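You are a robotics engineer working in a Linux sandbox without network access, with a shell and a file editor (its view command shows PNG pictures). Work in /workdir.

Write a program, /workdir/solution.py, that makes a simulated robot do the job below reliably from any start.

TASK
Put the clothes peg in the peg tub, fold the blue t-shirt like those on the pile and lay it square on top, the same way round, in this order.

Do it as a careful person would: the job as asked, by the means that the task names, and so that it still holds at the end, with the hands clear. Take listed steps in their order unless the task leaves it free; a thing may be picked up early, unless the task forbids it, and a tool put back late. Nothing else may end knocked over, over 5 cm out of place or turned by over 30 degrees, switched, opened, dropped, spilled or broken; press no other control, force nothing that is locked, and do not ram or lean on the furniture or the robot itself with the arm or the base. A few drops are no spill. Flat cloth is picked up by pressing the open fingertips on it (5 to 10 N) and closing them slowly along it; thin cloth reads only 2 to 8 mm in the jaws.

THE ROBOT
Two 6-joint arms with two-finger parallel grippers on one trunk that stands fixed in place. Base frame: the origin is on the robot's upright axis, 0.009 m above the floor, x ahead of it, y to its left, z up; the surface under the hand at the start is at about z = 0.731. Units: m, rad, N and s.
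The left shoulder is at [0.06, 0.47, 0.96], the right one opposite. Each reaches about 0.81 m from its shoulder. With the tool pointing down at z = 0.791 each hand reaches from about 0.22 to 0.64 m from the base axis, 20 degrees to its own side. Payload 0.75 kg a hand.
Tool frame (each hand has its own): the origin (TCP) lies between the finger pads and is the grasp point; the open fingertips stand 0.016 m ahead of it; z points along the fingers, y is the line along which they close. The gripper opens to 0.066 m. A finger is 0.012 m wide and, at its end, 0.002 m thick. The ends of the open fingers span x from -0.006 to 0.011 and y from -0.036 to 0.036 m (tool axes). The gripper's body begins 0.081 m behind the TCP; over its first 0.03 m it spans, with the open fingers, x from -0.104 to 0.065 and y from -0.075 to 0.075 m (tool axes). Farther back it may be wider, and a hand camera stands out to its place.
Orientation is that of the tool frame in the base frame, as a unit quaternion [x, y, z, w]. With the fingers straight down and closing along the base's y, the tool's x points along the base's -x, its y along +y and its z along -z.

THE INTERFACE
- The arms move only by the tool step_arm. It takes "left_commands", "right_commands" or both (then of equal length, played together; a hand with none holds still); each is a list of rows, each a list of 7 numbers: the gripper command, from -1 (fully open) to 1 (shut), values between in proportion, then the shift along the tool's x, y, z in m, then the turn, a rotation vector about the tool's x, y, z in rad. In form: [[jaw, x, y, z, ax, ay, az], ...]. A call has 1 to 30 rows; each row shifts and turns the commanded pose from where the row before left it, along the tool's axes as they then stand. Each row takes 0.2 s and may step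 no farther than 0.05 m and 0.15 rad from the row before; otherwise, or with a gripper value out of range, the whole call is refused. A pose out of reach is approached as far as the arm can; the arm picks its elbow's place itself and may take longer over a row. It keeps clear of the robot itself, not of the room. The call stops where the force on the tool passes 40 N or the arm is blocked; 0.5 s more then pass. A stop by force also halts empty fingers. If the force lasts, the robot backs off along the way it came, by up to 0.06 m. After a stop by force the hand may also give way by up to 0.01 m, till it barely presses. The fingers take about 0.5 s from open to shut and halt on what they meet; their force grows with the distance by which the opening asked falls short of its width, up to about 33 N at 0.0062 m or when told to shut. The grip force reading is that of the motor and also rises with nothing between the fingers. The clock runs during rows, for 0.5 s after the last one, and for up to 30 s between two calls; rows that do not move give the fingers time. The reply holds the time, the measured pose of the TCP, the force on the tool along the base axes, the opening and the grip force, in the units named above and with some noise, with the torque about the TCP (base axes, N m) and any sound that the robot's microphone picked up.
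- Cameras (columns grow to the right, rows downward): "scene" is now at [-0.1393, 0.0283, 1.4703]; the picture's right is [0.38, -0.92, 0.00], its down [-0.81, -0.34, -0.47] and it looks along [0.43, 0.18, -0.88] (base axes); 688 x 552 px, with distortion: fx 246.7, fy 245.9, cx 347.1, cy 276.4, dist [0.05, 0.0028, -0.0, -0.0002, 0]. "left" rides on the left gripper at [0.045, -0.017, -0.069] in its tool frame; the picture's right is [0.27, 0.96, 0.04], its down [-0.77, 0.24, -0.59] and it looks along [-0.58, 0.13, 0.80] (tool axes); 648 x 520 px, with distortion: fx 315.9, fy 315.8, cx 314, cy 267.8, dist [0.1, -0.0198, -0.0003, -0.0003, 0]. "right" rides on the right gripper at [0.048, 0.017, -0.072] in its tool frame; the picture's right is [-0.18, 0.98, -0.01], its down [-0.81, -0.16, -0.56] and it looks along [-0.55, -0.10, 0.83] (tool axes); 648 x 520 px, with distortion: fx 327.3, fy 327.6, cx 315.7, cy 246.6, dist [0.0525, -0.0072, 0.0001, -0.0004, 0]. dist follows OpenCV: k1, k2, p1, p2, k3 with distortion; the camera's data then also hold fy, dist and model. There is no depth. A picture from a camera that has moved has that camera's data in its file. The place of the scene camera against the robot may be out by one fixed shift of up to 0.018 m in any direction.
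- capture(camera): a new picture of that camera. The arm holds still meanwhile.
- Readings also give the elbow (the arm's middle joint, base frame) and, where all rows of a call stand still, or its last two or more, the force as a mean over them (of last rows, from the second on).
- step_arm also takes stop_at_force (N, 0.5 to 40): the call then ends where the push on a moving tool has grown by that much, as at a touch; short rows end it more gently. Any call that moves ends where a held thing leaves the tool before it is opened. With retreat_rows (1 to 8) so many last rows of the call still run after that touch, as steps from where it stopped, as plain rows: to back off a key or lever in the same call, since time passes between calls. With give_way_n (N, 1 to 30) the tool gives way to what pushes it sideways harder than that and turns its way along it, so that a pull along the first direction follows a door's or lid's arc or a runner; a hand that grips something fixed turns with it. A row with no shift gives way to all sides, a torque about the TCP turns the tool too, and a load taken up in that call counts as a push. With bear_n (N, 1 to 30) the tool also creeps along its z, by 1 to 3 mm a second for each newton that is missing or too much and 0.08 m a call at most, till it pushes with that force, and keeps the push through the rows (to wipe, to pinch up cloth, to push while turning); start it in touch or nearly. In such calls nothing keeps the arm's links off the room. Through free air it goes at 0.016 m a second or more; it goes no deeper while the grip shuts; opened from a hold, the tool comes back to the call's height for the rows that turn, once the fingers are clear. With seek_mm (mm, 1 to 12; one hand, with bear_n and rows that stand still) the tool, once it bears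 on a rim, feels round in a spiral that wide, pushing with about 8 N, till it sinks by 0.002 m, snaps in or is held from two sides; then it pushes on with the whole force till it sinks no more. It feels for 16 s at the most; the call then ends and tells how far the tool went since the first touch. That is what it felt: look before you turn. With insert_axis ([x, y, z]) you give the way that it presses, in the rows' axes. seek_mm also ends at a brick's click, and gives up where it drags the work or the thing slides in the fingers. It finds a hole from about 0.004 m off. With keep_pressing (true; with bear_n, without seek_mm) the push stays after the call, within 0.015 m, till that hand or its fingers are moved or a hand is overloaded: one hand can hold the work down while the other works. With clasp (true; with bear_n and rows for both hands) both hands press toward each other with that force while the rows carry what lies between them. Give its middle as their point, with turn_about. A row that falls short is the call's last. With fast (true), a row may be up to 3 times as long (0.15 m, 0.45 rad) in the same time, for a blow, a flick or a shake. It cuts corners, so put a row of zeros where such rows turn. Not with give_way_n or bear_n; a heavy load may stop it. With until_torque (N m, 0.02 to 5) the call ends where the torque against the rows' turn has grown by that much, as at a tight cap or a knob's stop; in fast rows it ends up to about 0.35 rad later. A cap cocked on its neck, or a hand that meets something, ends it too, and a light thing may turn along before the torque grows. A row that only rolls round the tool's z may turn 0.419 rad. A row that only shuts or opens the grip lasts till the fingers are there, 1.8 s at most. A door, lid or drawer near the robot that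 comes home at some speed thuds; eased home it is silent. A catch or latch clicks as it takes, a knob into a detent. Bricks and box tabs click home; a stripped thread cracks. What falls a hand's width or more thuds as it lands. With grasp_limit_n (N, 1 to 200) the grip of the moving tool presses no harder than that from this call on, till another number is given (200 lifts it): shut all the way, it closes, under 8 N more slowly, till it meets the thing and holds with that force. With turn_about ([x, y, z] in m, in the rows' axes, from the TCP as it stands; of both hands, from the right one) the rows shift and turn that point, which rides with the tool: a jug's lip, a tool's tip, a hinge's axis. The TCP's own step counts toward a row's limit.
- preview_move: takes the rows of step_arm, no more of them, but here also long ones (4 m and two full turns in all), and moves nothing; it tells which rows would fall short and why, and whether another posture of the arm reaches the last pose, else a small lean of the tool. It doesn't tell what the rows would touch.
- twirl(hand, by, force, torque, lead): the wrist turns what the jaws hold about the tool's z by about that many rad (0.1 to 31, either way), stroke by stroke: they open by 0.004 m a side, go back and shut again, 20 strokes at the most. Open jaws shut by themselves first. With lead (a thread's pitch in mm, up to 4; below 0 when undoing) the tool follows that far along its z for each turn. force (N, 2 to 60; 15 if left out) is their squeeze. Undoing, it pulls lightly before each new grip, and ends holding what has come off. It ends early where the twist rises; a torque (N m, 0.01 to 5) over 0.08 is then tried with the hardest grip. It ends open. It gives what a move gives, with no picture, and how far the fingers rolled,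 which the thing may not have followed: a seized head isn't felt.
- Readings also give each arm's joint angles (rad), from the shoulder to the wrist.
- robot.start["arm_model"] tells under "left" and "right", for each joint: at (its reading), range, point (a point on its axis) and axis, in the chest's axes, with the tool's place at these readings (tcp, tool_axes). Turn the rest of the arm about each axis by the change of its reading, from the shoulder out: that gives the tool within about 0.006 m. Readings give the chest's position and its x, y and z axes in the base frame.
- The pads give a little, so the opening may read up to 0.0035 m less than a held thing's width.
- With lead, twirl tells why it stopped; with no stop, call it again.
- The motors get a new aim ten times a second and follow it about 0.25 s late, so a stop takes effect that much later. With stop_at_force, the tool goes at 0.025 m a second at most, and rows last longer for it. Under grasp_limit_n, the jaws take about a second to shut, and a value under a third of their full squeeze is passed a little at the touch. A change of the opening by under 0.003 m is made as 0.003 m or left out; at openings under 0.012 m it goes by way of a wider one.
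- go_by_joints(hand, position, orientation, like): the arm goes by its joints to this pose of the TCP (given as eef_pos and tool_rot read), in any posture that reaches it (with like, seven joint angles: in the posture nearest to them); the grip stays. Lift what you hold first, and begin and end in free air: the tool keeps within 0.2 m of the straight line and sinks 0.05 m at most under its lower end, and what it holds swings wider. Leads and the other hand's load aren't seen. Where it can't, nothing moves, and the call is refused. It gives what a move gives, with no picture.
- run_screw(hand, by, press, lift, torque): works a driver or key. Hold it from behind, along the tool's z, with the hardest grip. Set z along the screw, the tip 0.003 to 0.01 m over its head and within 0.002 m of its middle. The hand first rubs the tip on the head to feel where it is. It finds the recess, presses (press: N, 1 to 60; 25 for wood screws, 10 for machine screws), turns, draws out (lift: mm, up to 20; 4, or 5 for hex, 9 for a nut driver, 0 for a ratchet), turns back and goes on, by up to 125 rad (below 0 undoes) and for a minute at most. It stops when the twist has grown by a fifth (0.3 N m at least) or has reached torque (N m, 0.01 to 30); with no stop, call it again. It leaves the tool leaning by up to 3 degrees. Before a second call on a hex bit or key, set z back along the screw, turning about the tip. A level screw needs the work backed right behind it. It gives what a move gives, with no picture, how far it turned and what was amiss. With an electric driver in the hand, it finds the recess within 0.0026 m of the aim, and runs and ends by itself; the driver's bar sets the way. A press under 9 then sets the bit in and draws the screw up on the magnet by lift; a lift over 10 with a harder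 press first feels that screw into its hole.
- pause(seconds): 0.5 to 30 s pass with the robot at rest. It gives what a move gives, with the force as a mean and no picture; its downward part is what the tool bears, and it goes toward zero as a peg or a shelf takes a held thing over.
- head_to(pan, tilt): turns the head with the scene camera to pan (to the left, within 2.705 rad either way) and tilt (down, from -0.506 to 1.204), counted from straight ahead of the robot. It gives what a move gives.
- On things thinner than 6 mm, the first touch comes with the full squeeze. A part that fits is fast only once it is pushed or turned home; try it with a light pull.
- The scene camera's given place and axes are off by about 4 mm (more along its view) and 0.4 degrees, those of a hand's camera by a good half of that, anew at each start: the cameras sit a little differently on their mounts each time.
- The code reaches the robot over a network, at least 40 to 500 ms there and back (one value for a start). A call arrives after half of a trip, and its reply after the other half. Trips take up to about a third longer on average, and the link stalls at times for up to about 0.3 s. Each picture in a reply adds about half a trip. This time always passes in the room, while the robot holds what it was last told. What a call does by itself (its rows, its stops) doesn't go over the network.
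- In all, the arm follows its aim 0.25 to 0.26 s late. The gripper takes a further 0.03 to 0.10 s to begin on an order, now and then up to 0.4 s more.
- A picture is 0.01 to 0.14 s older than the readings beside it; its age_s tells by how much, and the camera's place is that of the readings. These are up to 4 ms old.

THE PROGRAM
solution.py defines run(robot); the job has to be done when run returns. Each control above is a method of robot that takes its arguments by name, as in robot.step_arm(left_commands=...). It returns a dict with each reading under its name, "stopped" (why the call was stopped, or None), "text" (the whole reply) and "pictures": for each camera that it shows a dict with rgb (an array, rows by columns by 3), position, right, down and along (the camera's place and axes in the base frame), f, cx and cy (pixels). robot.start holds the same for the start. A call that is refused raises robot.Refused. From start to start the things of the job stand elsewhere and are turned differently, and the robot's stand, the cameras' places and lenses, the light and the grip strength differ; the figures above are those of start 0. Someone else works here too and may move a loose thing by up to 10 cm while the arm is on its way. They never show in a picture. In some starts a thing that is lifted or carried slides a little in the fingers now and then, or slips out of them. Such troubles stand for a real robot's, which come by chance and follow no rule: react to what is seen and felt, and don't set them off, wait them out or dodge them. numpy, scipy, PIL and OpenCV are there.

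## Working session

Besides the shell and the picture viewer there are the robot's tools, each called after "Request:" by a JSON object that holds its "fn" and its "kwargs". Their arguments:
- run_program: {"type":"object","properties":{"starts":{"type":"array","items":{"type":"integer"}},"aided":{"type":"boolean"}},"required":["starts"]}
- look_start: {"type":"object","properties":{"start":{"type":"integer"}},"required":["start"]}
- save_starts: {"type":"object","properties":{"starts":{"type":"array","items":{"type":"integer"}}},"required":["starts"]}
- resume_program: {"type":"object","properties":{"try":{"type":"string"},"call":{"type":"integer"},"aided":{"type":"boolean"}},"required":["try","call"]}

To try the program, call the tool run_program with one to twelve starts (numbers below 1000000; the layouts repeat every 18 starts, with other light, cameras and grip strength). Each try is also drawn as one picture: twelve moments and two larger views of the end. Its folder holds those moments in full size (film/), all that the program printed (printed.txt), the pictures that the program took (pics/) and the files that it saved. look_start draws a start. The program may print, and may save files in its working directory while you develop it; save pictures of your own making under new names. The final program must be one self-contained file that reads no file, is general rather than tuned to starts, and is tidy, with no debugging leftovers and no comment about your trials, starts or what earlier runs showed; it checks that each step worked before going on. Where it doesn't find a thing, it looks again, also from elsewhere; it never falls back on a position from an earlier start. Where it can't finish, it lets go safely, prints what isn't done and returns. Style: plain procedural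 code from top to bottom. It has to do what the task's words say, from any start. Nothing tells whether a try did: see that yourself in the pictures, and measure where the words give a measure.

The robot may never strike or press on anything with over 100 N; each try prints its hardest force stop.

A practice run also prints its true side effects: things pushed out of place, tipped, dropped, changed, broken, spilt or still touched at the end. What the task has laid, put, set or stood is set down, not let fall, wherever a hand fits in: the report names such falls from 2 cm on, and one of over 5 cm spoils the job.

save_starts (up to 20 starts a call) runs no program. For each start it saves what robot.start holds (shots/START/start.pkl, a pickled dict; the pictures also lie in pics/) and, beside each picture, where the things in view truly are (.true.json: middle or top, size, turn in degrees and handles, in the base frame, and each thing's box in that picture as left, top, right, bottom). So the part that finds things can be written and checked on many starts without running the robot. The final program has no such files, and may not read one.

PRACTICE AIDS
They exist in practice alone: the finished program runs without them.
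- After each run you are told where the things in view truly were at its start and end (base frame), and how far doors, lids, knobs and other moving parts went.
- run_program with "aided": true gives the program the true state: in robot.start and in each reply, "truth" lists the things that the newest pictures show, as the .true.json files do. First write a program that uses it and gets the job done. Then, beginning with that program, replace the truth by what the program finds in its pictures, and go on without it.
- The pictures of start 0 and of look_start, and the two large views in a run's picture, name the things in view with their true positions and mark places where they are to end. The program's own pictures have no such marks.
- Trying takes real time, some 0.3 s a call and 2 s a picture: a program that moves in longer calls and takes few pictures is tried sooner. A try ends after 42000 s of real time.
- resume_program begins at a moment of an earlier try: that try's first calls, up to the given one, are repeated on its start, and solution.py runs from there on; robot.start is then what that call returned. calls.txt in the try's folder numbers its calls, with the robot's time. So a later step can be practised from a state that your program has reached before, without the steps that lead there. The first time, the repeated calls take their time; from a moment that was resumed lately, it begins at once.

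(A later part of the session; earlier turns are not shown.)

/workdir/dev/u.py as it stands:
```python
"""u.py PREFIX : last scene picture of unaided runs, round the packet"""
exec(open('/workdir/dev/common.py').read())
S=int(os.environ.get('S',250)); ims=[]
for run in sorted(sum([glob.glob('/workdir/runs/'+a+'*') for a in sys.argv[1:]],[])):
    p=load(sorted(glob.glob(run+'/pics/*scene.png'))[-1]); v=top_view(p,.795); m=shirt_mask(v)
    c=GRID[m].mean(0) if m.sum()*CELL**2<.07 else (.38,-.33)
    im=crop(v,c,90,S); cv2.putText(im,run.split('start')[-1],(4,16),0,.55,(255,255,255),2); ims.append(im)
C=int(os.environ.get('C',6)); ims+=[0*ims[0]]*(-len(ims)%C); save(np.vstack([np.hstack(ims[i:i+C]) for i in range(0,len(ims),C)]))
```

View /workdir/dev/t.png

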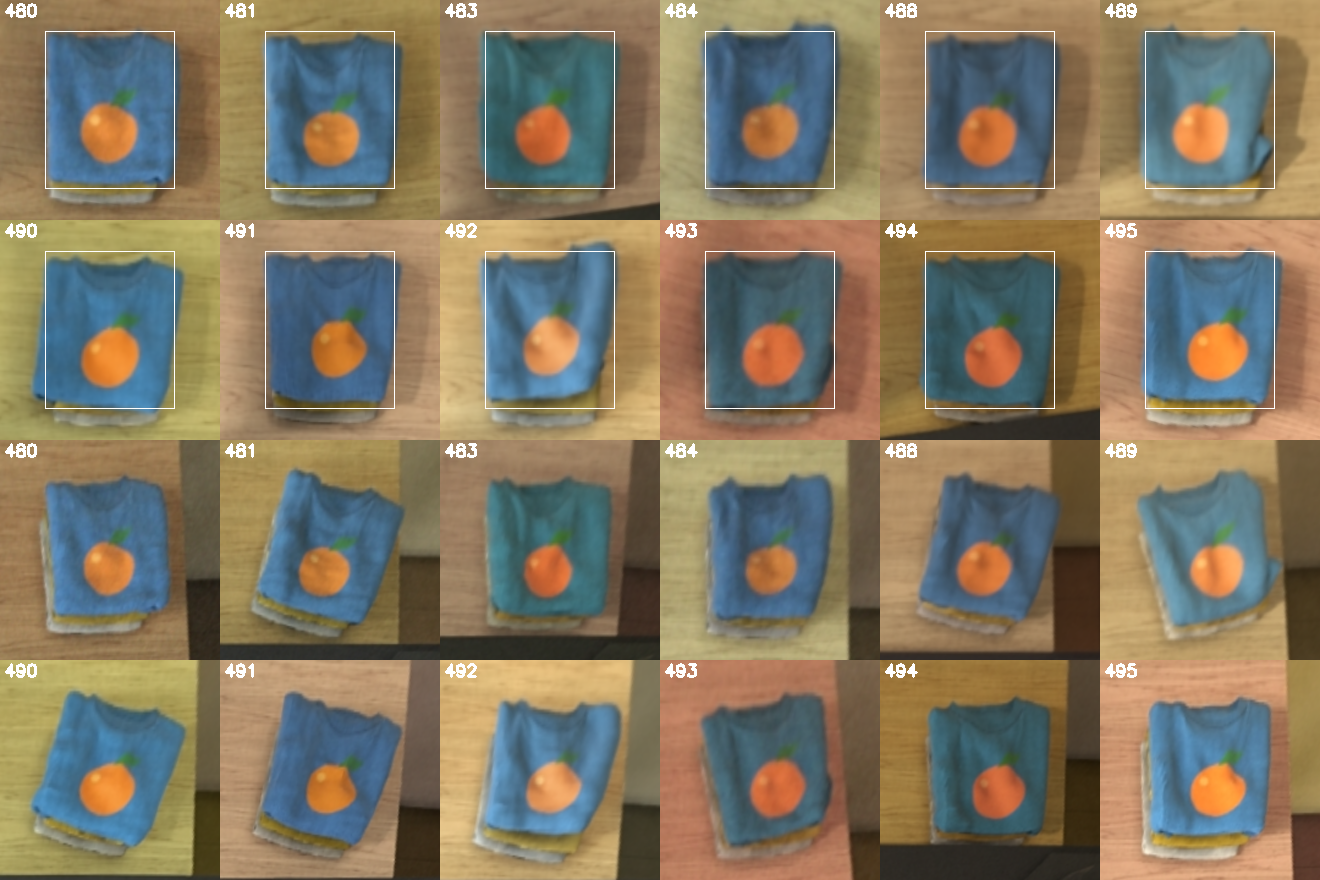

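Request:
{"fn": "run_program", "kwargs": {"starts": [496,497,498,499,500,501,502,503,504,505,506,507]}}

```text
start 496: the program ran to its end; ended at 408 s after 221 calls; force stops 0; side effects: none; picture: runs/069_start496/film.png
truly, at the start (base frame, m): clothes peg middle [0.481, -0.145, 0.749], turned -36.0 degrees; peg tub top [0.57, 0.335, 0.745], turned -81.0 degrees; blue t-shirt middle [0.435, 0.069, 0.744], its own corners (two of the hem, then the upper outer ends) [[0.66, -0.108, 0.743], [0.671, 0.224, 0.743], [0.327, 0.32, 0.743], [0.313, -0.063, 0.762]], the middle of its top edge [0.233, 0.069, 0.743], 100% lying open; oil bottle middle [0.34, 0.419, 0.797], turned -100.0 degrees; peg tub middle [0.57, 0.335, 0.761], turned -81.0 degrees; vinegar bottle middle [0.465, 0.495, 0.797], turned -93.0 degrees; shaker cap middle [0.254, 0.444, 0.751], turned -135.0 degrees; folded yellow t-shirt middle [0.45, -0.346, 0.772], turned -89.0 degrees; folded white t-shirt middle [0.448, -0.342, 0.751], turned -92.0 degrees; shaker cap middle [0.267, 0.551, 0.751], turned -95.0 degrees; red cap middle [0.541, 0.61, 0.752], turned -121.0 degrees; cruet stand middle [0.397, 0.637, 0.816], turned -97.0 degrees; pepper shaker middle [0.253, 0.612, 0.769], turned -72.0 degrees
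truly, at the end (base frame, m): clothes peg middle [0.568, 0.333, 0.753], turned -172.0 degrees; peg tub top [0.57, 0.335, 0.745], turned -81.0 degrees; blue t-shirt middle [0.435, -0.348, 0.796], its own corners (two of the hem, then the upper outer ends) [[0.528, -0.323, 0.784], [0.51, -0.363, 0.786], [0.488, -0.327, 0.783], [0.463, -0.395, 0.796]], the middle of its top edge [0.555, -0.346, 0.784], 29% lying open; oil bottle middle [0.34, 0.419, 0.797], turned -100.0 degrees; vinegar bottle middle [0.465, 0.495, 0.797], turned -93.0 degrees; shaker cap middle [0.267, 0.551, 0.751], turned -95.0 degrees; pepper shaker middle [0.253, 0.612, 0.769], turned -72.0 degrees; shaker cap middle [0.254, 0.444, 0.751], turned -135.0 degrees; cruet stand middle [0.397, 0.637, 0.816], turned -97.0 degrees; folded yellow t-shirt middle [0.449, -0.343, 0.772], turned -91.0 degrees; salt shaker middle [0.287, 0.695, 0.769], turned -50.0 degrees; folded white t-shirt middle [0.449, -0.342, 0.751], turned -91.0 degrees; red cap middle [0.541, 0.61, 0.752], turned -121.0 degrees; green cap middle [0.541, 0.679, 0.752], turned -123.0 degrees; peg tub middle [0.57, 0.335, 0.761], turned -81.0 degrees

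start 497: the program ran to its end; ended at 367 s after 253 calls; force stops 0; side effects: none; picture: runs/069_start497/film.png
truly, at the start (base frame, m): clothes peg middle [0.557, -0.247, 0.756], turned -19.0 degrees; peg tub top [0.514, 0.291, 0.752], turned -111.0 degrees; blue t-shirt middle [0.417, -0.033, 0.751], its own corners (two of the hem, then the upper outer ends) [[0.638, -0.214, 0.75], [0.568, -0.014, 0.775], [0.324, 0.23, 0.751], [0.287, -0.273, 0.75]], the middle of its top edge [0.218, -0.015, 0.75], 99% lying open; oil bottle middle [0.366, 0.344, 0.804], turned -129.0 degrees; vinegar bottle middle [0.442, 0.38, 0.804], turned -94.0 degrees; peg tub middle [0.514, 0.291, 0.769], turned -111.0 degrees; shaker cap middle [0.251, 0.384, 0.758], turned -48.0 degrees; shaker cap middle [0.292, 0.463, 0.758], turned -94.0 degrees; folded yellow t-shirt middle [0.383, -0.418, 0.779], turned -74.0 degrees; red cap middle [0.514, 0.405, 0.759], turned -51.0 degrees; folded white t-shirt middle [0.381, -0.414, 0.758], turned -76.0 degrees
truly, at the end (base frame, m): clothes peg middle [0.519, 0.297, 0.76], turned 159.0 degrees; peg tub top [0.515, 0.291, 0.752], turned -111.0 degrees; blue t-shirt middle [0.384, -0.42, 0.804], its own corners (two of the hem, then the upper outer ends) [[0.471, -0.381, 0.791], [0.458, -0.404, 0.791], [0.413, -0.38, 0.791], [0.419, -0.46, 0.811]], the middle of its top edge [0.491, -0.39, 0.791], 28% lying open; salt shaker middle [0.296, 0.565, 0.776], turned -100.0 degrees; pepper shaker middle [0.263, 0.515, 0.776], turned -88.0 degrees; folded yellow t-shirt middle [0.385, -0.416, 0.779], turned -75.0 degrees; vinegar bottle middle [0.442, 0.38, 0.804], turned -94.0 degrees; shaker cap middle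 [0.292, 0.463, 0.758], turned -94.0 degrees; cruet stand middle [0.436, 0.523, 0.823], turned -106.0 degrees; oil bottle middle [0.366, 0.344, 0.804], turned -129.0 degrees; folded white t-shirt middle [0.387, -0.415, 0.758], turned -76.0 degrees; shaker cap middle [0.251, 0.384, 0.758], turned -48.0 degrees; red cap middle [0.514, 0.405, 0.759], turned -51.0 degrees; green cap middle [0.571, 0.53, 0.759], turned -92.0 degrees; peg tub middle [0.515, 0.291, 0.769], turned -111.0 degrees; napkin middle [0.455, 0.829, 0.751], its own corners [[0.294, 1.021, 0.751], [0.267, 0.679, 0.751], [0.607, 0.645, 0.753], [0.635, 0.987, 0.751]], 100% lying open

start 498: the program ran to its end; ended at 312 s after 173 calls; force stops 0; side effects: none; picture: runs/069_start498/film.png
truly, at the start (base frame, m): clothes peg middle [0.462, -0.138, 0.746], turned 12.0 degrees; peg tub top [0.472, 0.372, 0.742], turned -57.0 degrees; blue t-shirt middle [0.41, 0.064, 0.74], its own corners (two of the hem, then the upper outer ends) [[0.65, -0.091, 0.74], [0.634, 0.242, 0.74], [0.284, 0.311, 0.741], [0.308, -0.193, 0.741]], the middle of its top edge [0.208, 0.055, 0.74], 100% lying open; peg tub middle [0.472, 0.372, 0.759], turned -57.0 degrees; oil bottle middle [0.323, 0.46, 0.788], turned -103.0 degrees; vinegar bottle middle [0.427, 0.47, 0.788], turned -69.0 degrees; folded yellow t-shirt middle [0.421, -0.323, 0.769], turned -84.0 degrees; folded white t-shirt middle [0.421, -0.318, 0.748], turned -87.0 degrees; red cap middle [0.464, 0.592, 0.748], turned -126.0 degrees; cruet stand middle [0.321, 0.615, 0.805], turned -97.0 degrees; pepper shaker middle [0.213, 0.609, 0.763], turned -72.0 degrees
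truly, at the end (base frame, m): clothes peg middle [0.475, 0.375, 0.75], turned -148.0 degrees; peg tub top [0.473, 0.372, 0.742], turned -58.0 degrees; blue t-shirt middle [0.42, -0.331, 0.792], its own corners (two of the hem, then the upper outer ends) [[0.5, -0.306, 0.783], [0.499, -0.357, 0.785], [0.483, -0.307, 0.781], [0.458, -0.378, 0.789]], the middle of its top edge [0.54, -0.309, 0.779], 31% lying open; oil bottle middle [0.323, 0.46, 0.788], turned -103.0 degrees; vinegar bottle middle [0.427, 0.47, 0.788], turned -69.0 degrees; cruet stand middle [0.321, 0.615, 0.805], turned -97.0 degrees; red cap middle [0.464, 0.592, 0.748], turned -126.0 degrees; pepper shaker middle [0.213, 0.609, 0.763], turned -72.0 degrees; folded yellow t-shirt middle [0.425, -0.326, 0.769], turned -87.0 degrees; peg tub middle [0.473, 0.372, 0.759], turned -58.0 degrees; folded white t-shirt middle [0.426, -0.325, 0.748], turned -88.0 degrees; salt shaker middle [0.223, 0.679, 0.763], turned -79.0 degrees; green cap middle [0.468, 0.702, 0.748], turned -85.0 degrees; cruet leaflet middle [0.69, 0.719, 0.863], turned -87.0 degrees

start 499: the program ran to its end; ended at 325 s after 200 calls; force stops 0; side effects: none; picture: runs/069_start499/film.png
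truly, at the start (base frame, m): clothes peg middle [0.55, -0.178, 0.745], turned 5.0 degrees; peg tub top [0.456, 0.372, 0.741], turned -84.0 degrees; blue t-shirt middle [0.416, 0.059, 0.74], its own corners (two of the hem, then the upper outer ends) [[0.646, -0.106, 0.739], [0.584, 0.095, 0.75], [0.311, 0.314, 0.738], [0.298, -0.189, 0.74]], the middle of its top edge [0.214, 0.065, 0.739], 100% lying open; oil bottle middle [0.356, 0.449, 0.787], turned -129.0 degrees; peg tub middle [0.456, 0.372, 0.758], turned -84.0 degrees; shaker cap middle [0.241, 0.462, 0.746], turned -35.0 degrees; vinegar bottle middle [0.455, 0.49, 0.787], turned -81.0 degrees; shaker cap middle [0.239, 0.55, 0.746], turned -109.0 degrees; folded yellow t-shirt middle [0.339, -0.333, 0.768], turned -94.0 degrees; folded white t-shirt middle [0.338, -0.333, 0.747], turned -97.0 degrees
truly, at the end (base frame, m): clothes peg middle [0.455, 0.375, 0.75], turned -172.0 degrees; peg tub top [0.457, 0.372, 0.741], turned -84.0 degrees; blue t-shirt middle [0.335, -0.329, 0.791], its own corners (two of the hem, then the upper outer ends) [[0.429, -0.297, 0.78], [0.408, -0.359, 0.782], [0.4, -0.323, 0.782], [0.354, -0.361, 0.792]], the middle of its top edge [0.452, -0.337, 0.78], 31% lying open; oil bottle middle [0.356, 0.449, 0.787], turned -129.0 degrees; vinegar bottle middle [0.455, 0.49, 0.787], turned -81.0 degrees; cruet stand middle [0.372, 0.607, 0.803], turned -91.0 degrees; shaker cap middle [0.239, 0.55, 0.746], turned -109.0 degrees; shaker cap middle [0.241, 0.462, 0.746], turned -35.0 degrees; pepper shaker middle [0.241, 0.619, 0.762], turned -74.0 degrees; salt shaker middle [0.275, 0.669, 0.762], turned -71.0 degrees; folded yellow t-shirt middle [0.346, -0.337, 0.768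], turned -98.0 degrees; red cap middle [0.516, 0.581, 0.747], turned -50.0 degrees; peg tub middle [0.457, 0.372, 0.758], turned -84.0 degrees; folded white t-shirt middle [0.345, -0.338, 0.747], turned -99.0 degrees; green cap middle [0.462, 0.701, 0.747], turned -144.0 degrees; cruet leaflet middle [0.732, 0.698, 0.873], turned -91.0 degrees

start 500: the program ran to its end; ended at 385 s after 228 calls; force stops 0; side effects: none; picture: runs/069_start500/film.png
truly, at the start (base frame, m): clothes peg middle [0.481, -0.272, 0.752], turned -9.0 degrees; peg tub top [0.555, 0.27, 0.747], turned -105.0 degrees; blue t-shirt middle [0.423, -0.048, 0.747], its own corners (two of the hem, then the upper outer ends) [[0.635, -0.234, 0.745], [0.67, 0.098, 0.745], [0.299, 0.167, 0.745], [0.28, -0.279, 0.746]], the middle of its top edge [0.228, -0.018, 0.745], 98% lying open; oil bottle middle [0.366, 0.331, 0.798], turned -41.0 degrees; shaker cap middle [0.289, 0.361, 0.753], turned -102.0 degrees; peg tub middle [0.555, 0.27, 0.763], turned -105.0 degrees; vinegar bottle middle [0.528, 0.374, 0.798], turned -111.0 degrees; folded yellow t-shirt middle [0.315, -0.41, 0.775], turned -106.0 degrees; folded white t-shirt middle [0.313, -0.411, 0.753], turned -108.0 degrees; shaker cap middle [0.314, 0.466, 0.753], turned -110.0 degrees
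truly, at the end (base frame, m): clothes peg middle [0.558, 0.276, 0.756], turned 167.0 degrees; peg tub top [0.558, 0.27, 0.747], turned -105.0 degrees; blue t-shirt middle [0.326, -0.419, 0.799], its own corners (two of the hem, then the upper outer ends) [[0.415, -0.428, 0.786], [0.391, -0.469, 0.786], [0.361, -0.408, 0.786], [0.351, -0.463, 0.794]], the middle of its top edge [0.433, -0.473, 0.787], 29% lying open; pepper shaker middle [0.299, 0.522, 0.771], turned -139.0 degrees; shaker cap middle [0.314, 0.466, 0.753], turned -110.0 degrees; salt shaker middle [0.328, 0.596, 0.771], turned -103.0 degrees; folded yellow t-shirt middle [0.341, -0.418, 0.775], turned -114.0 degrees; cruet stand middle [0.435, 0.504, 0.816], turned -96.0 degrees; oil bottle middle [0.366, 0.331, 0.798], turned -41.0 degrees; folded white t-shirt middle [0.338, -0.417, 0.753], turned -114.0 degrees; shaker cap middle [0.289, 0.361, 0.753], turned -102.0 degrees; vinegar bottle middle [0.528, 0.374, 0.798], turned -111.0 degrees; red cap middle [0.576, 0.422, 0.754], turned -44.0 degrees; green cap middle [0.598, 0.514, 0.754], turned -111.0 degrees; peg tub middle [0.558, 0.27, 0.763], turned -105.0 degrees; napkin middle [0.489, 0.815, 0.746], its own corners [[0.336, 1.012, 0.747], [0.296, 0.671, 0.746], [0.634, 0.625, 0.748], [0.674, 0.966, 0.746]], 100% lying open

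start 501: the program ran to its end; ended at 354 s after 236 calls; force stops 0; side effects: none; picture: runs/069_start501/film.png
truly, at the start (base frame, m): clothes peg middle [0.478, -0.207, 0.741], turned -40.0 degrees; peg tub top [0.655, 0.264, 0.737], turned -119.0 degrees; blue t-shirt middle [0.417, 0.033, 0.737], its own corners (two of the hem, then the upper outer ends) [[0.633, -0.156, 0.735], [0.662, 0.176, 0.736], [0.323, 0.289, 0.735], [0.266, -0.108, 0.759]], the middle of its top edge [0.216, 0.044, 0.735], 100% lying open; oil bottle middle [0.345, 0.395, 0.789], turned -69.0 degrees; vinegar bottle middle [0.493, 0.453, 0.789], turned -141.0 degrees; shaker cap middle [0.245, 0.452, 0.743], turned -61.0 degrees; peg tub middle [0.655, 0.264, 0.753], turned -119.0 degrees; folded yellow t-shirt middle [0.344, -0.365, 0.765], turned -91.0 degrees; folded white t-shirt middle [0.345, -0.361, 0.743], turned -94.0 degrees; shaker cap middle [0.294, 0.525, 0.743], turned -95.0 degrees
truly, at the end (base frame, m): clothes peg middle [0.649, 0.27, 0.745], turned 153.0 degrees; peg tub top [0.655, 0.264, 0.737], turned -119.0 degrees; blue t-shirt middle [0.334, -0.364, 0.786], its own corners (two of the hem, then the upper outer ends) [[0.412, -0.321, 0.777], [0.414, -0.386, 0.779], [0.394, -0.331, 0.776], [0.358, -0.381, 0.786]], the middle of its top edge [0.455, -0.36, 0.777], 31% lying open; oil bottle middle [0.345, 0.395, 0.789], turned -69.0 degrees; pepper shaker middle [0.301, 0.588, 0.762], turned -95.0 degrees; vinegar bottle middle [0.493, 0.453, 0.789], turned -141.0 degrees; shaker cap middle [0.294, 0.525, 0.743], turned -95.0 degrees; cruet stand middle [0.414, 0.579, 0.808], turned -95.0 degrees; shaker cap middle [0.245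, 0.452, 0.743], turned -61.0 degrees; salt shaker middle [0.269, 0.645, 0.762], turned -88.0 degrees; folded yellow t-shirt middle [0.343, -0.361, 0.765], turned -89.0 degrees; folded white t-shirt middle [0.346, -0.358, 0.743], turned -90.0 degrees; red cap middle [0.55, 0.553, 0.745], turned -136.0 degrees; green cap middle [0.541, 0.664, 0.745], turned -111.0 degrees

start 502: the program ran to its end; ended at 395 s after 244 calls; force stops 0; side effects: none; picture: runs/069_start502/film.png
truly, at the start (base frame, m): clothes peg middle [0.557, -0.142, 0.741], turned 7.0 degrees; peg tub top [0.534, 0.378, 0.737], turned -54.0 degrees; blue t-shirt middle [0.433, 0.049, 0.735], its own corners (two of the hem, then the upper outer ends) [[0.668, -0.113, 0.735], [0.541, 0.128, 0.751], [0.319, 0.301, 0.735], [0.321, -0.203, 0.736]], the middle of its top edge [0.233, 0.049, 0.735], 100% lying open; oil bottle middle [0.33, 0.399, 0.785], turned -108.0 degrees; vinegar bottle middle [0.465, 0.475, 0.785], turned -64.0 degrees; peg tub middle [0.534, 0.378, 0.754], turned -54.0 degrees; shaker cap middle [0.258, 0.444, 0.742], turned -117.0 degrees; red cap middle [0.532, 0.517, 0.743], turned -55.0 degrees; cruet stand middle [0.379, 0.61, 0.803], turned -75.0 degrees; shaker cap middle [0.227, 0.545, 0.742], turned -36.0 degrees; pepper shaker middle [0.227, 0.615, 0.759], turned -119.0 degrees; green cap middle [0.537, 0.672, 0.743], turned -84.0 degrees
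truly, at the end (base frame, m): clothes peg middle [0.531, 0.382, 0.746], turned -144.0 degrees; peg tub top [0.535, 0.378, 0.737], turned -54.0 degrees; blue t-shirt middle [0.442, -0.342, 0.786], its own corners (two of the hem, then the upper outer ends) [[0.535, -0.321, 0.776], [0.517, -0.371, 0.777], [0.488, -0.322, 0.775], [0.481, -0.395, 0.785]], the middle of its top edge [0.562, -0.325, 0.776], 31% lying open; vinegar bottle middle [0.465, 0.475, 0.785], turned -64.0 degrees; oil bottle middle [0.33, 0.399, 0.785], turned -108.0 degrees; cruet stand middle [0.379, 0.61, 0.803], turned -75.0 degrees; shaker cap middle [0.258, 0.444, 0.742], turned -117.0 degrees; shaker cap middle [0.227, 0.545, 0.742], turned -36.0 degrees; pepper shaker middle [0.227, 0.615, 0.759], turned -119.0 degrees; folded yellow t-shirt middle [0.459, -0.335, 0.764], turned -89.0 degrees; red cap middle [0.532, 0.517, 0.743], turned -55.0 degrees; salt shaker middle [0.242, 0.681, 0.759], turned -44.0 degrees; folded white t-shirt middle [0.458, -0.333, 0.743], turned -90.0 degrees; peg tub middle [0.535, 0.378, 0.754], turned -54.0 degrees; green cap middle [0.537, 0.672, 0.743], turned -84.0 degrees

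start 503: the program ran to its end; ended at 390 s after 216 calls; force stops 0; side effects: none; picture: runs/069_start503/film.png
truly, at the start (base frame, m): clothes peg middle [0.574, -0.193, 0.755], turned 0.0 degrees; peg tub top [0.531, 0.345, 0.751], turned -101.0 degrees; blue t-shirt middle [0.429, 0.012, 0.75], its own corners (two of the hem, then the upper outer ends) [[0.668, -0.145, 0.748], [0.533, 0.052, 0.758], [0.312, 0.266, 0.749], [0.323, -0.239, 0.749]], the middle of its top edge [0.23, 0.011, 0.748], 98% lying open; vinegar bottle middle [0.422, 0.408, 0.799], turned -111.0 degrees; peg tub middle [0.531, 0.345, 0.767], turned -101.0 degrees; oil bottle middle [0.334, 0.398, 0.799], turned -66.0 degrees; red cap middle [0.541, 0.479, 0.757], turned -115.0 degrees; shaker cap middle [0.244, 0.393, 0.756], turned -78.0 degrees; folded yellow t-shirt middle [0.441, -0.367, 0.778], turned -84.0 degrees; folded white t-shirt middle [0.441, -0.362, 0.757], turned -87.0 degrees; cruet stand middle [0.383, 0.575, 0.817], turned -99.0 degrees; shaker cap middle [0.228, 0.489, 0.756], turned -98.0 degrees; green cap middle [0.499, 0.601, 0.757], turned -127.0 degrees; pepper shaker middle [0.234, 0.597, 0.773], turned -39.0 degrees; salt shaker middle [0.289, 0.646, 0.773], turned -130.0 degrees
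truly, at the end (base frame, m): clothes peg middle [0.539, 0.35, 0.759], turned 173.0 degrees; peg tub top [0.534, 0.344, 0.751], turned -101.0 degrees; blue t-shirt middle [0.443, -0.371, 0.8], its own corners (two of the hem, then the upper outer ends) [[0.534, -0.345, 0.79], [0.532, -0.394, 0.79], [0.511, -0.337, 0.789], [0.459, -0.41, 0.803]], the middle of its top edge [0.554, -0.369, 0.79], 29% lying open; vinegar bottle middle [0.422, 0.408, 0.799], turned -111.0 degrees; oil bottle middle [0.334, 0.398, 0.799], turned -66.0 degrees; cruet stand middle [0.383, 0.575, 0.817], turned -99.0 degrees; folded yellow t-shirt middle [0.448, -0.367, 0.778], turned -92.0 degrees; salt shaker middle [0.289, 0.646, 0.773], turned -130.0 degrees; pepper shaker middle [0.234, 0.597, 0.773], turned -39.0 degrees; shaker cap middle [0.228, 0.489, 0.756], turned -98.0 degrees; green cap middle [0.499, 0.601, 0.757], turned -127.0 degrees; folded white t-shirt middle [0.445, -0.367, 0.757], turned -92.0 degrees; red cap middle [0.541, 0.479, 0.757], turned -115.0 degrees; shaker cap middle [0.244, 0.393, 0.756], turned -78.0 degrees; peg tub middle [0.534, 0.344, 0.767], turned -101.0 degrees; cruet leaflet middle [0.728, 0.663, 0.875], turned -89.0 degrees

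start 504: the program ran to its end; ended at 344 s after 174 calls; force stops 0; side effects: none; picture: runs/069_start504/film.png
truly, at the start (base frame, m): clothes peg middle [0.473, -0.148, 0.739], turned -20.0 degrees; peg tub top [0.525, 0.372, 0.735], turned -113.0 degrees; blue t-shirt middle [0.422, 0.097, 0.734], its own corners (two of the hem, then the upper outer ends) [[0.66, -0.057, 0.733], [0.641, 0.274, 0.733], [0.289, 0.337, 0.733], [0.39, -0.059, 0.757]], the middle of its top edge [0.221, 0.079, 0.733], 100% lying open; peg tub middle [0.525, 0.372, 0.752], turned -113.0 degrees; vinegar bottle middle [0.403, 0.491, 0.787], turned -99.0 degrees; oil bottle middle [0.29, 0.473, 0.787], turned -74.0 degrees; folded yellow t-shirt middle [0.413, -0.313, 0.762], turned -79.0 degrees; folded white t-shirt middle [0.412, -0.306, 0.741], turned -82.0 degrees; shaker cap middle [0.227, 0.518, 0.741], turned -61.0 degrees; red cap middle [0.48, 0.6, 0.742], turned -106.0 degrees
truly, at the end (base frame, m): clothes peg middle [0.522, 0.373, 0.744], turned 161.0 degrees; peg tub top [0.525, 0.372, 0.735], turned -113.0 degrees; blue t-shirt middle [0.407, -0.309, 0.785], its own corners (two of the hem, then the upper outer ends) [[0.472, -0.289, 0.778], [0.476, -0.321, 0.778], [0.451, -0.282, 0.773], [0.435, -0.335, 0.783]], the middle of its top edge [0.529, -0.321, 0.774], 30% lying open; vinegar bottle middle [0.403, 0.491, 0.787], turned -99.0 degrees; oil bottle middle [0.29, 0.473, 0.787], turned -74.0 degrees; shaker cap middle [0.227, 0.518, 0.741], turned -61.0 degrees; cruet stand middle [0.343, 0.656, 0.806], turned -89.0 degrees; red cap middle [0.48, 0.6, 0.742], turned -106.0 degrees; folded yellow t-shirt middle [0.417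, -0.309, 0.762], turned -89.0 degrees; folded white t-shirt middle [0.416, -0.31, 0.741], turned -89.0 degrees; peg tub middle [0.525, 0.372, 0.752], turned -113.0 degrees; green cap middle [0.447, 0.732, 0.742], turned -76.0 degrees; salt shaker middle [0.189, 0.712, 0.759], turned -51.0 degrees; cruet leaflet middle [0.678, 0.754, 0.86], turned -85.0 degrees

start 505: the program ran to its end; ended at 349 s after 194 calls; force stops 0; side effects: none; picture: runs/069_start505/film.png
truly, at the start (base frame, m): clothes peg middle [0.644, -0.111, 0.742], turned 12.0 degrees; peg tub top [0.457, 0.377, 0.737], turned -50.0 degrees; blue t-shirt middle [0.414, 0.082, 0.736], its own corners (two of the hem, then the upper outer ends) [[0.658, -0.051, 0.735], [0.618, 0.278, 0.735], [0.378, 0.163, 0.748], [0.321, -0.174, 0.735]], the middle of its top edge [0.213, 0.07, 0.735], 95% lying open; folded yellow t-shirt middle [0.395, -0.312, 0.764], turned -77.0 degrees; folded white t-shirt middle [0.394, -0.304, 0.743], turned -79.0 degrees; vinegar bottle middle [0.372, 0.475, 0.786], turned -89.0 degrees; peg tub middle [0.457, 0.377, 0.752], turned -50.0 degrees; oil bottle middle [0.283, 0.422, 0.786], turned -77.0 degrees; red cap middle [0.425, 0.536, 0.744], turned -118.0 degrees; green cap middle [0.441, 0.643, 0.744], turned -104.0 degrees; cruet stand middle [0.3, 0.626, 0.804], turned -84.0 degrees
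truly, at the end (base frame, m): clothes peg middle [0.451, 0.369, 0.745], turned -141.0 degrees; peg tub top [0.457, 0.377, 0.737], turned -50.0 degrees; blue t-shirt middle [0.389, -0.316, 0.788], its own corners (two of the hem, then the upper outer ends) [[0.475, -0.278, 0.776], [0.455, -0.307, 0.79], [0.436, -0.288, 0.775], [0.409, -0.354, 0.788]], the middle of its top edge [0.509, -0.299, 0.776], 29% lying open; vinegar bottle middle [0.372, 0.475, 0.786], turned -89.0 degrees; oil bottle middle [0.283, 0.422, 0.786], turned -77.0 degrees; red cap middle [0.425, 0.536, 0.744], turned -118.0 degrees; cruet stand middle [0.3, 0.626, 0.804], turned -84.0 degrees; peg tub middle [0.457, 0.377, 0.752], turned -50.0 degrees; green cap middle [0.441, 0.643, 0.744], turned -104.0 degrees; folded yellow t-shirt middle [0.398, -0.313, 0.764], turned -77.0 degrees; folded white t-shirt middle [0.399, -0.307, 0.743], turned -78.0 degrees; cruet leaflet middle [0.646, 0.759, 0.856], turned -84.0 degrees

start 506: the program ran to its end; ended at 311 s after 201 calls; force stops 0; side effects: none; picture: runs/069_start506/film.png
truly, at the start (base frame, m): clothes peg middle [0.546, -0.133, 0.743], turned 3.0 degrees; peg tub top [0.541, 0.366, 0.739], turned -102.0 degrees; blue t-shirt middle [0.438, 0.065, 0.737], its own corners (two of the hem, then the upper outer ends) [[0.673, -0.096, 0.737], [0.666, 0.236, 0.737], [0.318, 0.315, 0.738], [0.328, -0.189, 0.738]], the middle of its top edge [0.235, 0.061, 0.737], 100% lying open; folded yellow t-shirt middle [0.37, -0.349, 0.766], turned -97.0 degrees; folded white t-shirt middle [0.368, -0.352, 0.745], turned -100.0 degrees; peg tub middle [0.541, 0.366, 0.754], turned -102.0 degrees; oil bottle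 middle [0.385, 0.476, 0.79], turned -104.0 degrees; shaker cap middle [0.246, 0.43, 0.745], turned -131.0 degrees; vinegar bottle middle [0.465, 0.481, 0.79], turned -73.0 degrees
truly, at the end (base frame, m): clothes peg middle [0.53, 0.364, 0.747], turned 173.0 degrees; peg tub top [0.542, 0.365, 0.739], turned -102.0 degrees; blue t-shirt middle [0.372, -0.346, 0.789], its own corners (two of the hem, then the upper outer ends) [[0.465, -0.345, 0.778], [0.451, -0.405, 0.778], [0.432, -0.34, 0.778], [0.383, -0.389, 0.789]], the middle of its top edge [0.484, -0.363, 0.779], 30% lying open; oil bottle middle [0.385, 0.476, 0.79], turned -104.0 degrees; vinegar bottle middle [0.465, 0.481, 0.79], turned -73.0 degrees; cruet stand middle [0.378, 0.609, 0.809], turned -89.0 degrees; pepper shaker middle [0.256, 0.617, 0.763], turned -100.0 degrees; folded yellow t-shirt middle [0.374, -0.352, 0.766], turned -104.0 degrees; shaker cap middle [0.225, 0.555, 0.745], turned -72.0 degrees; shaker cap middle [0.246, 0.43, 0.745], turned -131.0 degrees; folded white t-shirt middle [0.373, -0.352, 0.745], turned -105.0 degrees; red cap middle [0.538, 0.557, 0.746], turned -97.0 degrees; salt shaker middle [0.232, 0.678, 0.763], turned -50.0 degrees; green cap middle [0.527, 0.627, 0.746], turned -91.0 degrees; peg tub middle [0.542, 0.365, 0.754], turned -102.0 degrees

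start 507: the program ran to its end; ended at 372 s after 188 calls; force stops 0; side effects: none; picture: runs/069_start507/film.png
truly, at the start (base frame, m): clothes peg middle [0.485, -0.141, 0.743], turned -14.0 degrees; peg tub top [0.563, 0.371, 0.739], turned -56.0 degrees; blue t-shirt middle [0.428, 0.076, 0.739], its own corners (two of the hem, then the upper outer ends) [[0.664, -0.081, 0.737], [0.643, 0.25, 0.737], [0.29, 0.312, 0.737], [0.368, -0.065, 0.763]], the middle of its top edge [0.224, 0.053, 0.737], 94% lying open; oil bottle middle [0.339, 0.437, 0.786], turned -117.0 degrees; vinegar bottle middle [0.426, 0.437, 0.786], turned -137.0 degrees; shaker cap middle [0.233, 0.454, 0.744], turned -75.0 degrees; peg tub middle [0.563, 0.371, 0.755], turned -56.0 degrees; shaker cap middle [0.237, 0.525, 0.744], turned -95.0 degrees; folded yellow t-shirt middle [0.405, -0.332, 0.766], turned -72.0 degrees; folded white t-shirt middle [0.403, -0.323, 0.745], turned -75.0 degrees
truly, at the end (base frame, m): clothes peg middle [0.564, 0.377, 0.747], turned -148.0 degrees; peg tub top [0.564, 0.372, 0.739], turned -56.0 degrees; blue t-shirt middle [0.398, -0.336, 0.789], its own corners (two of the hem, then the upper outer ends) [[0.478, -0.295, 0.778], [0.492, -0.343, 0.778], [0.425, -0.298, 0.777], [0.425, -0.366, 0.785]], the middle of its top edge [0.505, -0.3, 0.778], 28% lying open; oil bottle middle [0.339, 0.437, 0.786], turned -117.0 degrees; vinegar bottle middle [0.426, 0.437, 0.786], turned -137.0 degrees; cruet stand middle [0.351, 0.622, 0.803], turned -66.0 degrees; shaker cap middle [0.237, 0.525, 0.744], turned -95.0 degrees; shaker cap middle [0.233, 0.454, 0.744], turned -75.0 degrees; red cap middle [0.471, 0.603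, 0.745], turned -105.0 degrees; pepper shaker middle [0.238, 0.615, 0.761], turned -68.0 degrees; folded yellow t-shirt middle [0.406, -0.332, 0.766], turned -75.0 degrees; folded white t-shirt middle [0.408, -0.326, 0.745], turned -76.0 degrees; green cap middle [0.458, 0.693, 0.745], turned -96.0 degrees; salt shaker middle [0.19, 0.654, 0.761], turned -112.0 degrees; peg tub middle [0.564, 0.372, 0.755], turned -56.0 degrees; cruet leaflet middle [0.698, 0.727, 0.872], turned -87.0 degrees
```

```bash
cd /workdir; S=220 python3 dev/um.py 069; cp dev/t.png dev/t1.png; S=220 python3 dev/u.py 069; python3 -c "
import cv2,numpy as np
cv2.imwrite('/workdir/dev/t.png',np.vstack([cv2.imread('/workdir/dev/t1.png'),cv2.imread('/workdir/dev/t.png')]))"; cat runs/069*/printed.txt; cmp solution.py final_068.py && echo same; grep -n "#" solution.py | grep -v -- "-----" | cut -c1-140
```

```text
496 N-117 F 108 R-102 L  93 rect 235 x 197 turn  -3 fill 89 short -0 [ 0.412 -0.08 ] 21
497 N-104 F 113 R -99 L  94 rect 225 x 195 turn  -2 fill 91 short -8 [ 0.362 -0.082] -9
498 N-114 F 109 R-105 L  96 rect 230 x 208 turn  -0 fill 89 short -2 [ 0.384 -0.084] 7
499 N-112 F 105 R-101 L 109 rect 224 x 214 turn  -1 fill 90 short 0 [ 0.368 -0.114] -7
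500 N-117 F 104 R-103 L  95 rect 230 x 200 turn   2 fill 91 short 4 [ 0.382 -0.094] -2
501 N-114 F 110 R -99 L  95 rect 234 x 199 turn   0 fill 90 short -14 [ 0.348 -0.098] -9
502 N-119 F 101 R-102 L  96 rect 228 x 202 turn  -1 fill 91 short 10 [ 0.408 -0.078] 18
503 N-109 F 106 R-101 L  96 rect 220 x 202 turn  -0 fill 90 short 2 [ 0.4   -0.078] 6
504 N-118 F 109 R-101 L 104 rect 234 x 198 turn  -6 fill 93 short -1 [ 0.384 -0.096] 5
505 N-114 F 110 R -93 L  99 rect 228 x 184 turn  -7 fill 93 short 3 [ 0.344 -0.086] 6
506 N-102 F 104 R -98 L 102 rect 212 x 202 turn   0 fill 92 short 4 [ 0.374 -0.098] 0
507 N-106 F 104 R -96 L  94 rect 217 x 192 turn  -2 fill 92 short 6 [ 0.354 -0.084] 0
same
18:# Left halves of the things' outlines, as (along, across) in metres.
26:# The dark lines on the pile's top shirt: round its sides and fold, and round its collar.
52:# The held fold's way down: how far left of its last place, and how high.
57:# The held fold's way over the pile: along it, to its left and above it, then in degrees the fold's turn, its slope
58:# and the tilt of the hands.
66:# The opened fingers then brush the thick fold outward and press it down.
341:# A pose is [x, y, z, yaw, lean_x, lean_y]: the middle of the fingertips as the scene camera places it, with z
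342:# counted from the table, then the hand's turn about the vertical and the lean of its fingers in degrees.
812:            # The pile's side lines up with the fingers, which shows how far the hand is turned from its reading.
859:                # Opening under the same press spreads the gathered cloth out again.
909:        # A taut fold line holds the soft arms back a little.
```

View /workdir/dev/t.png

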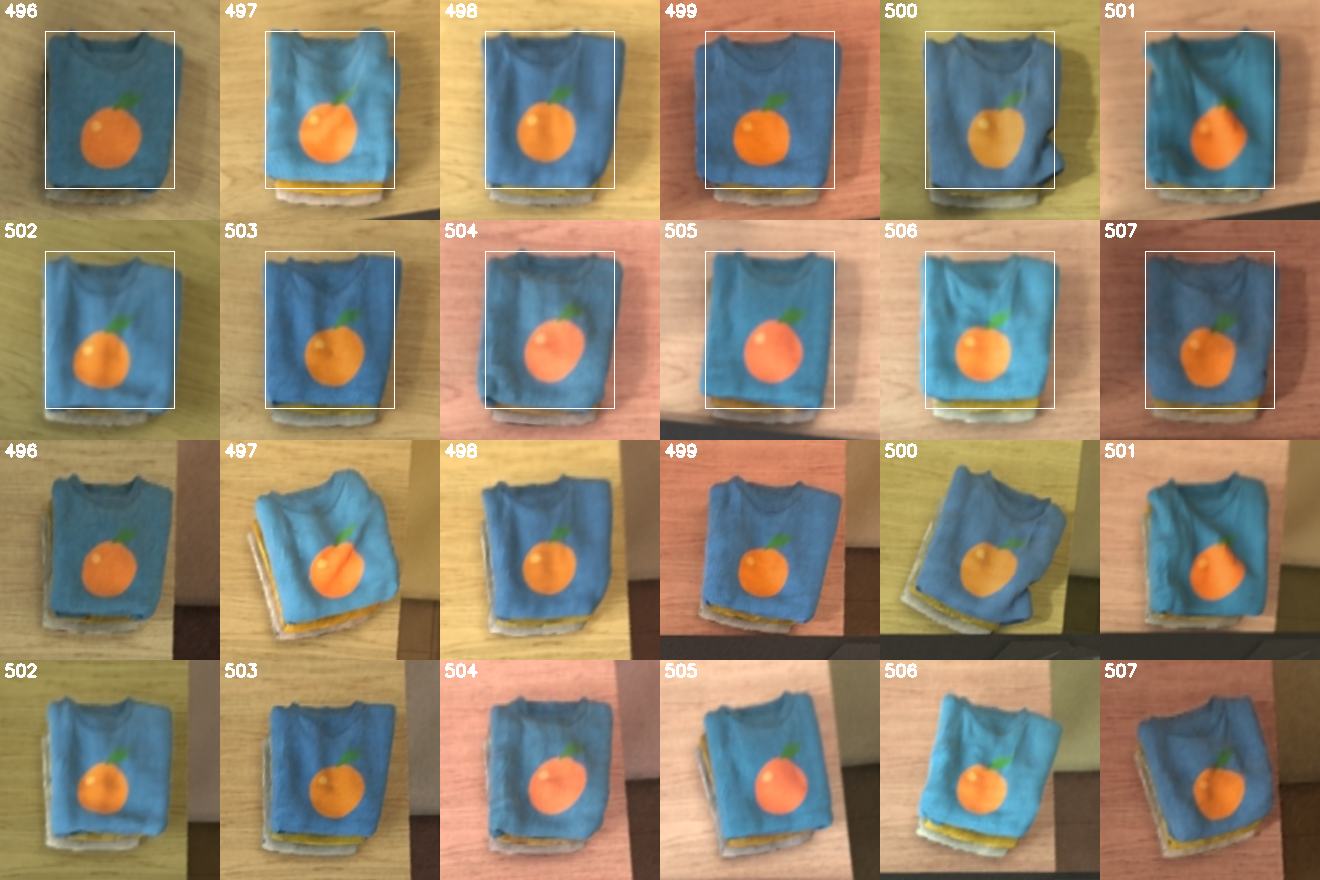

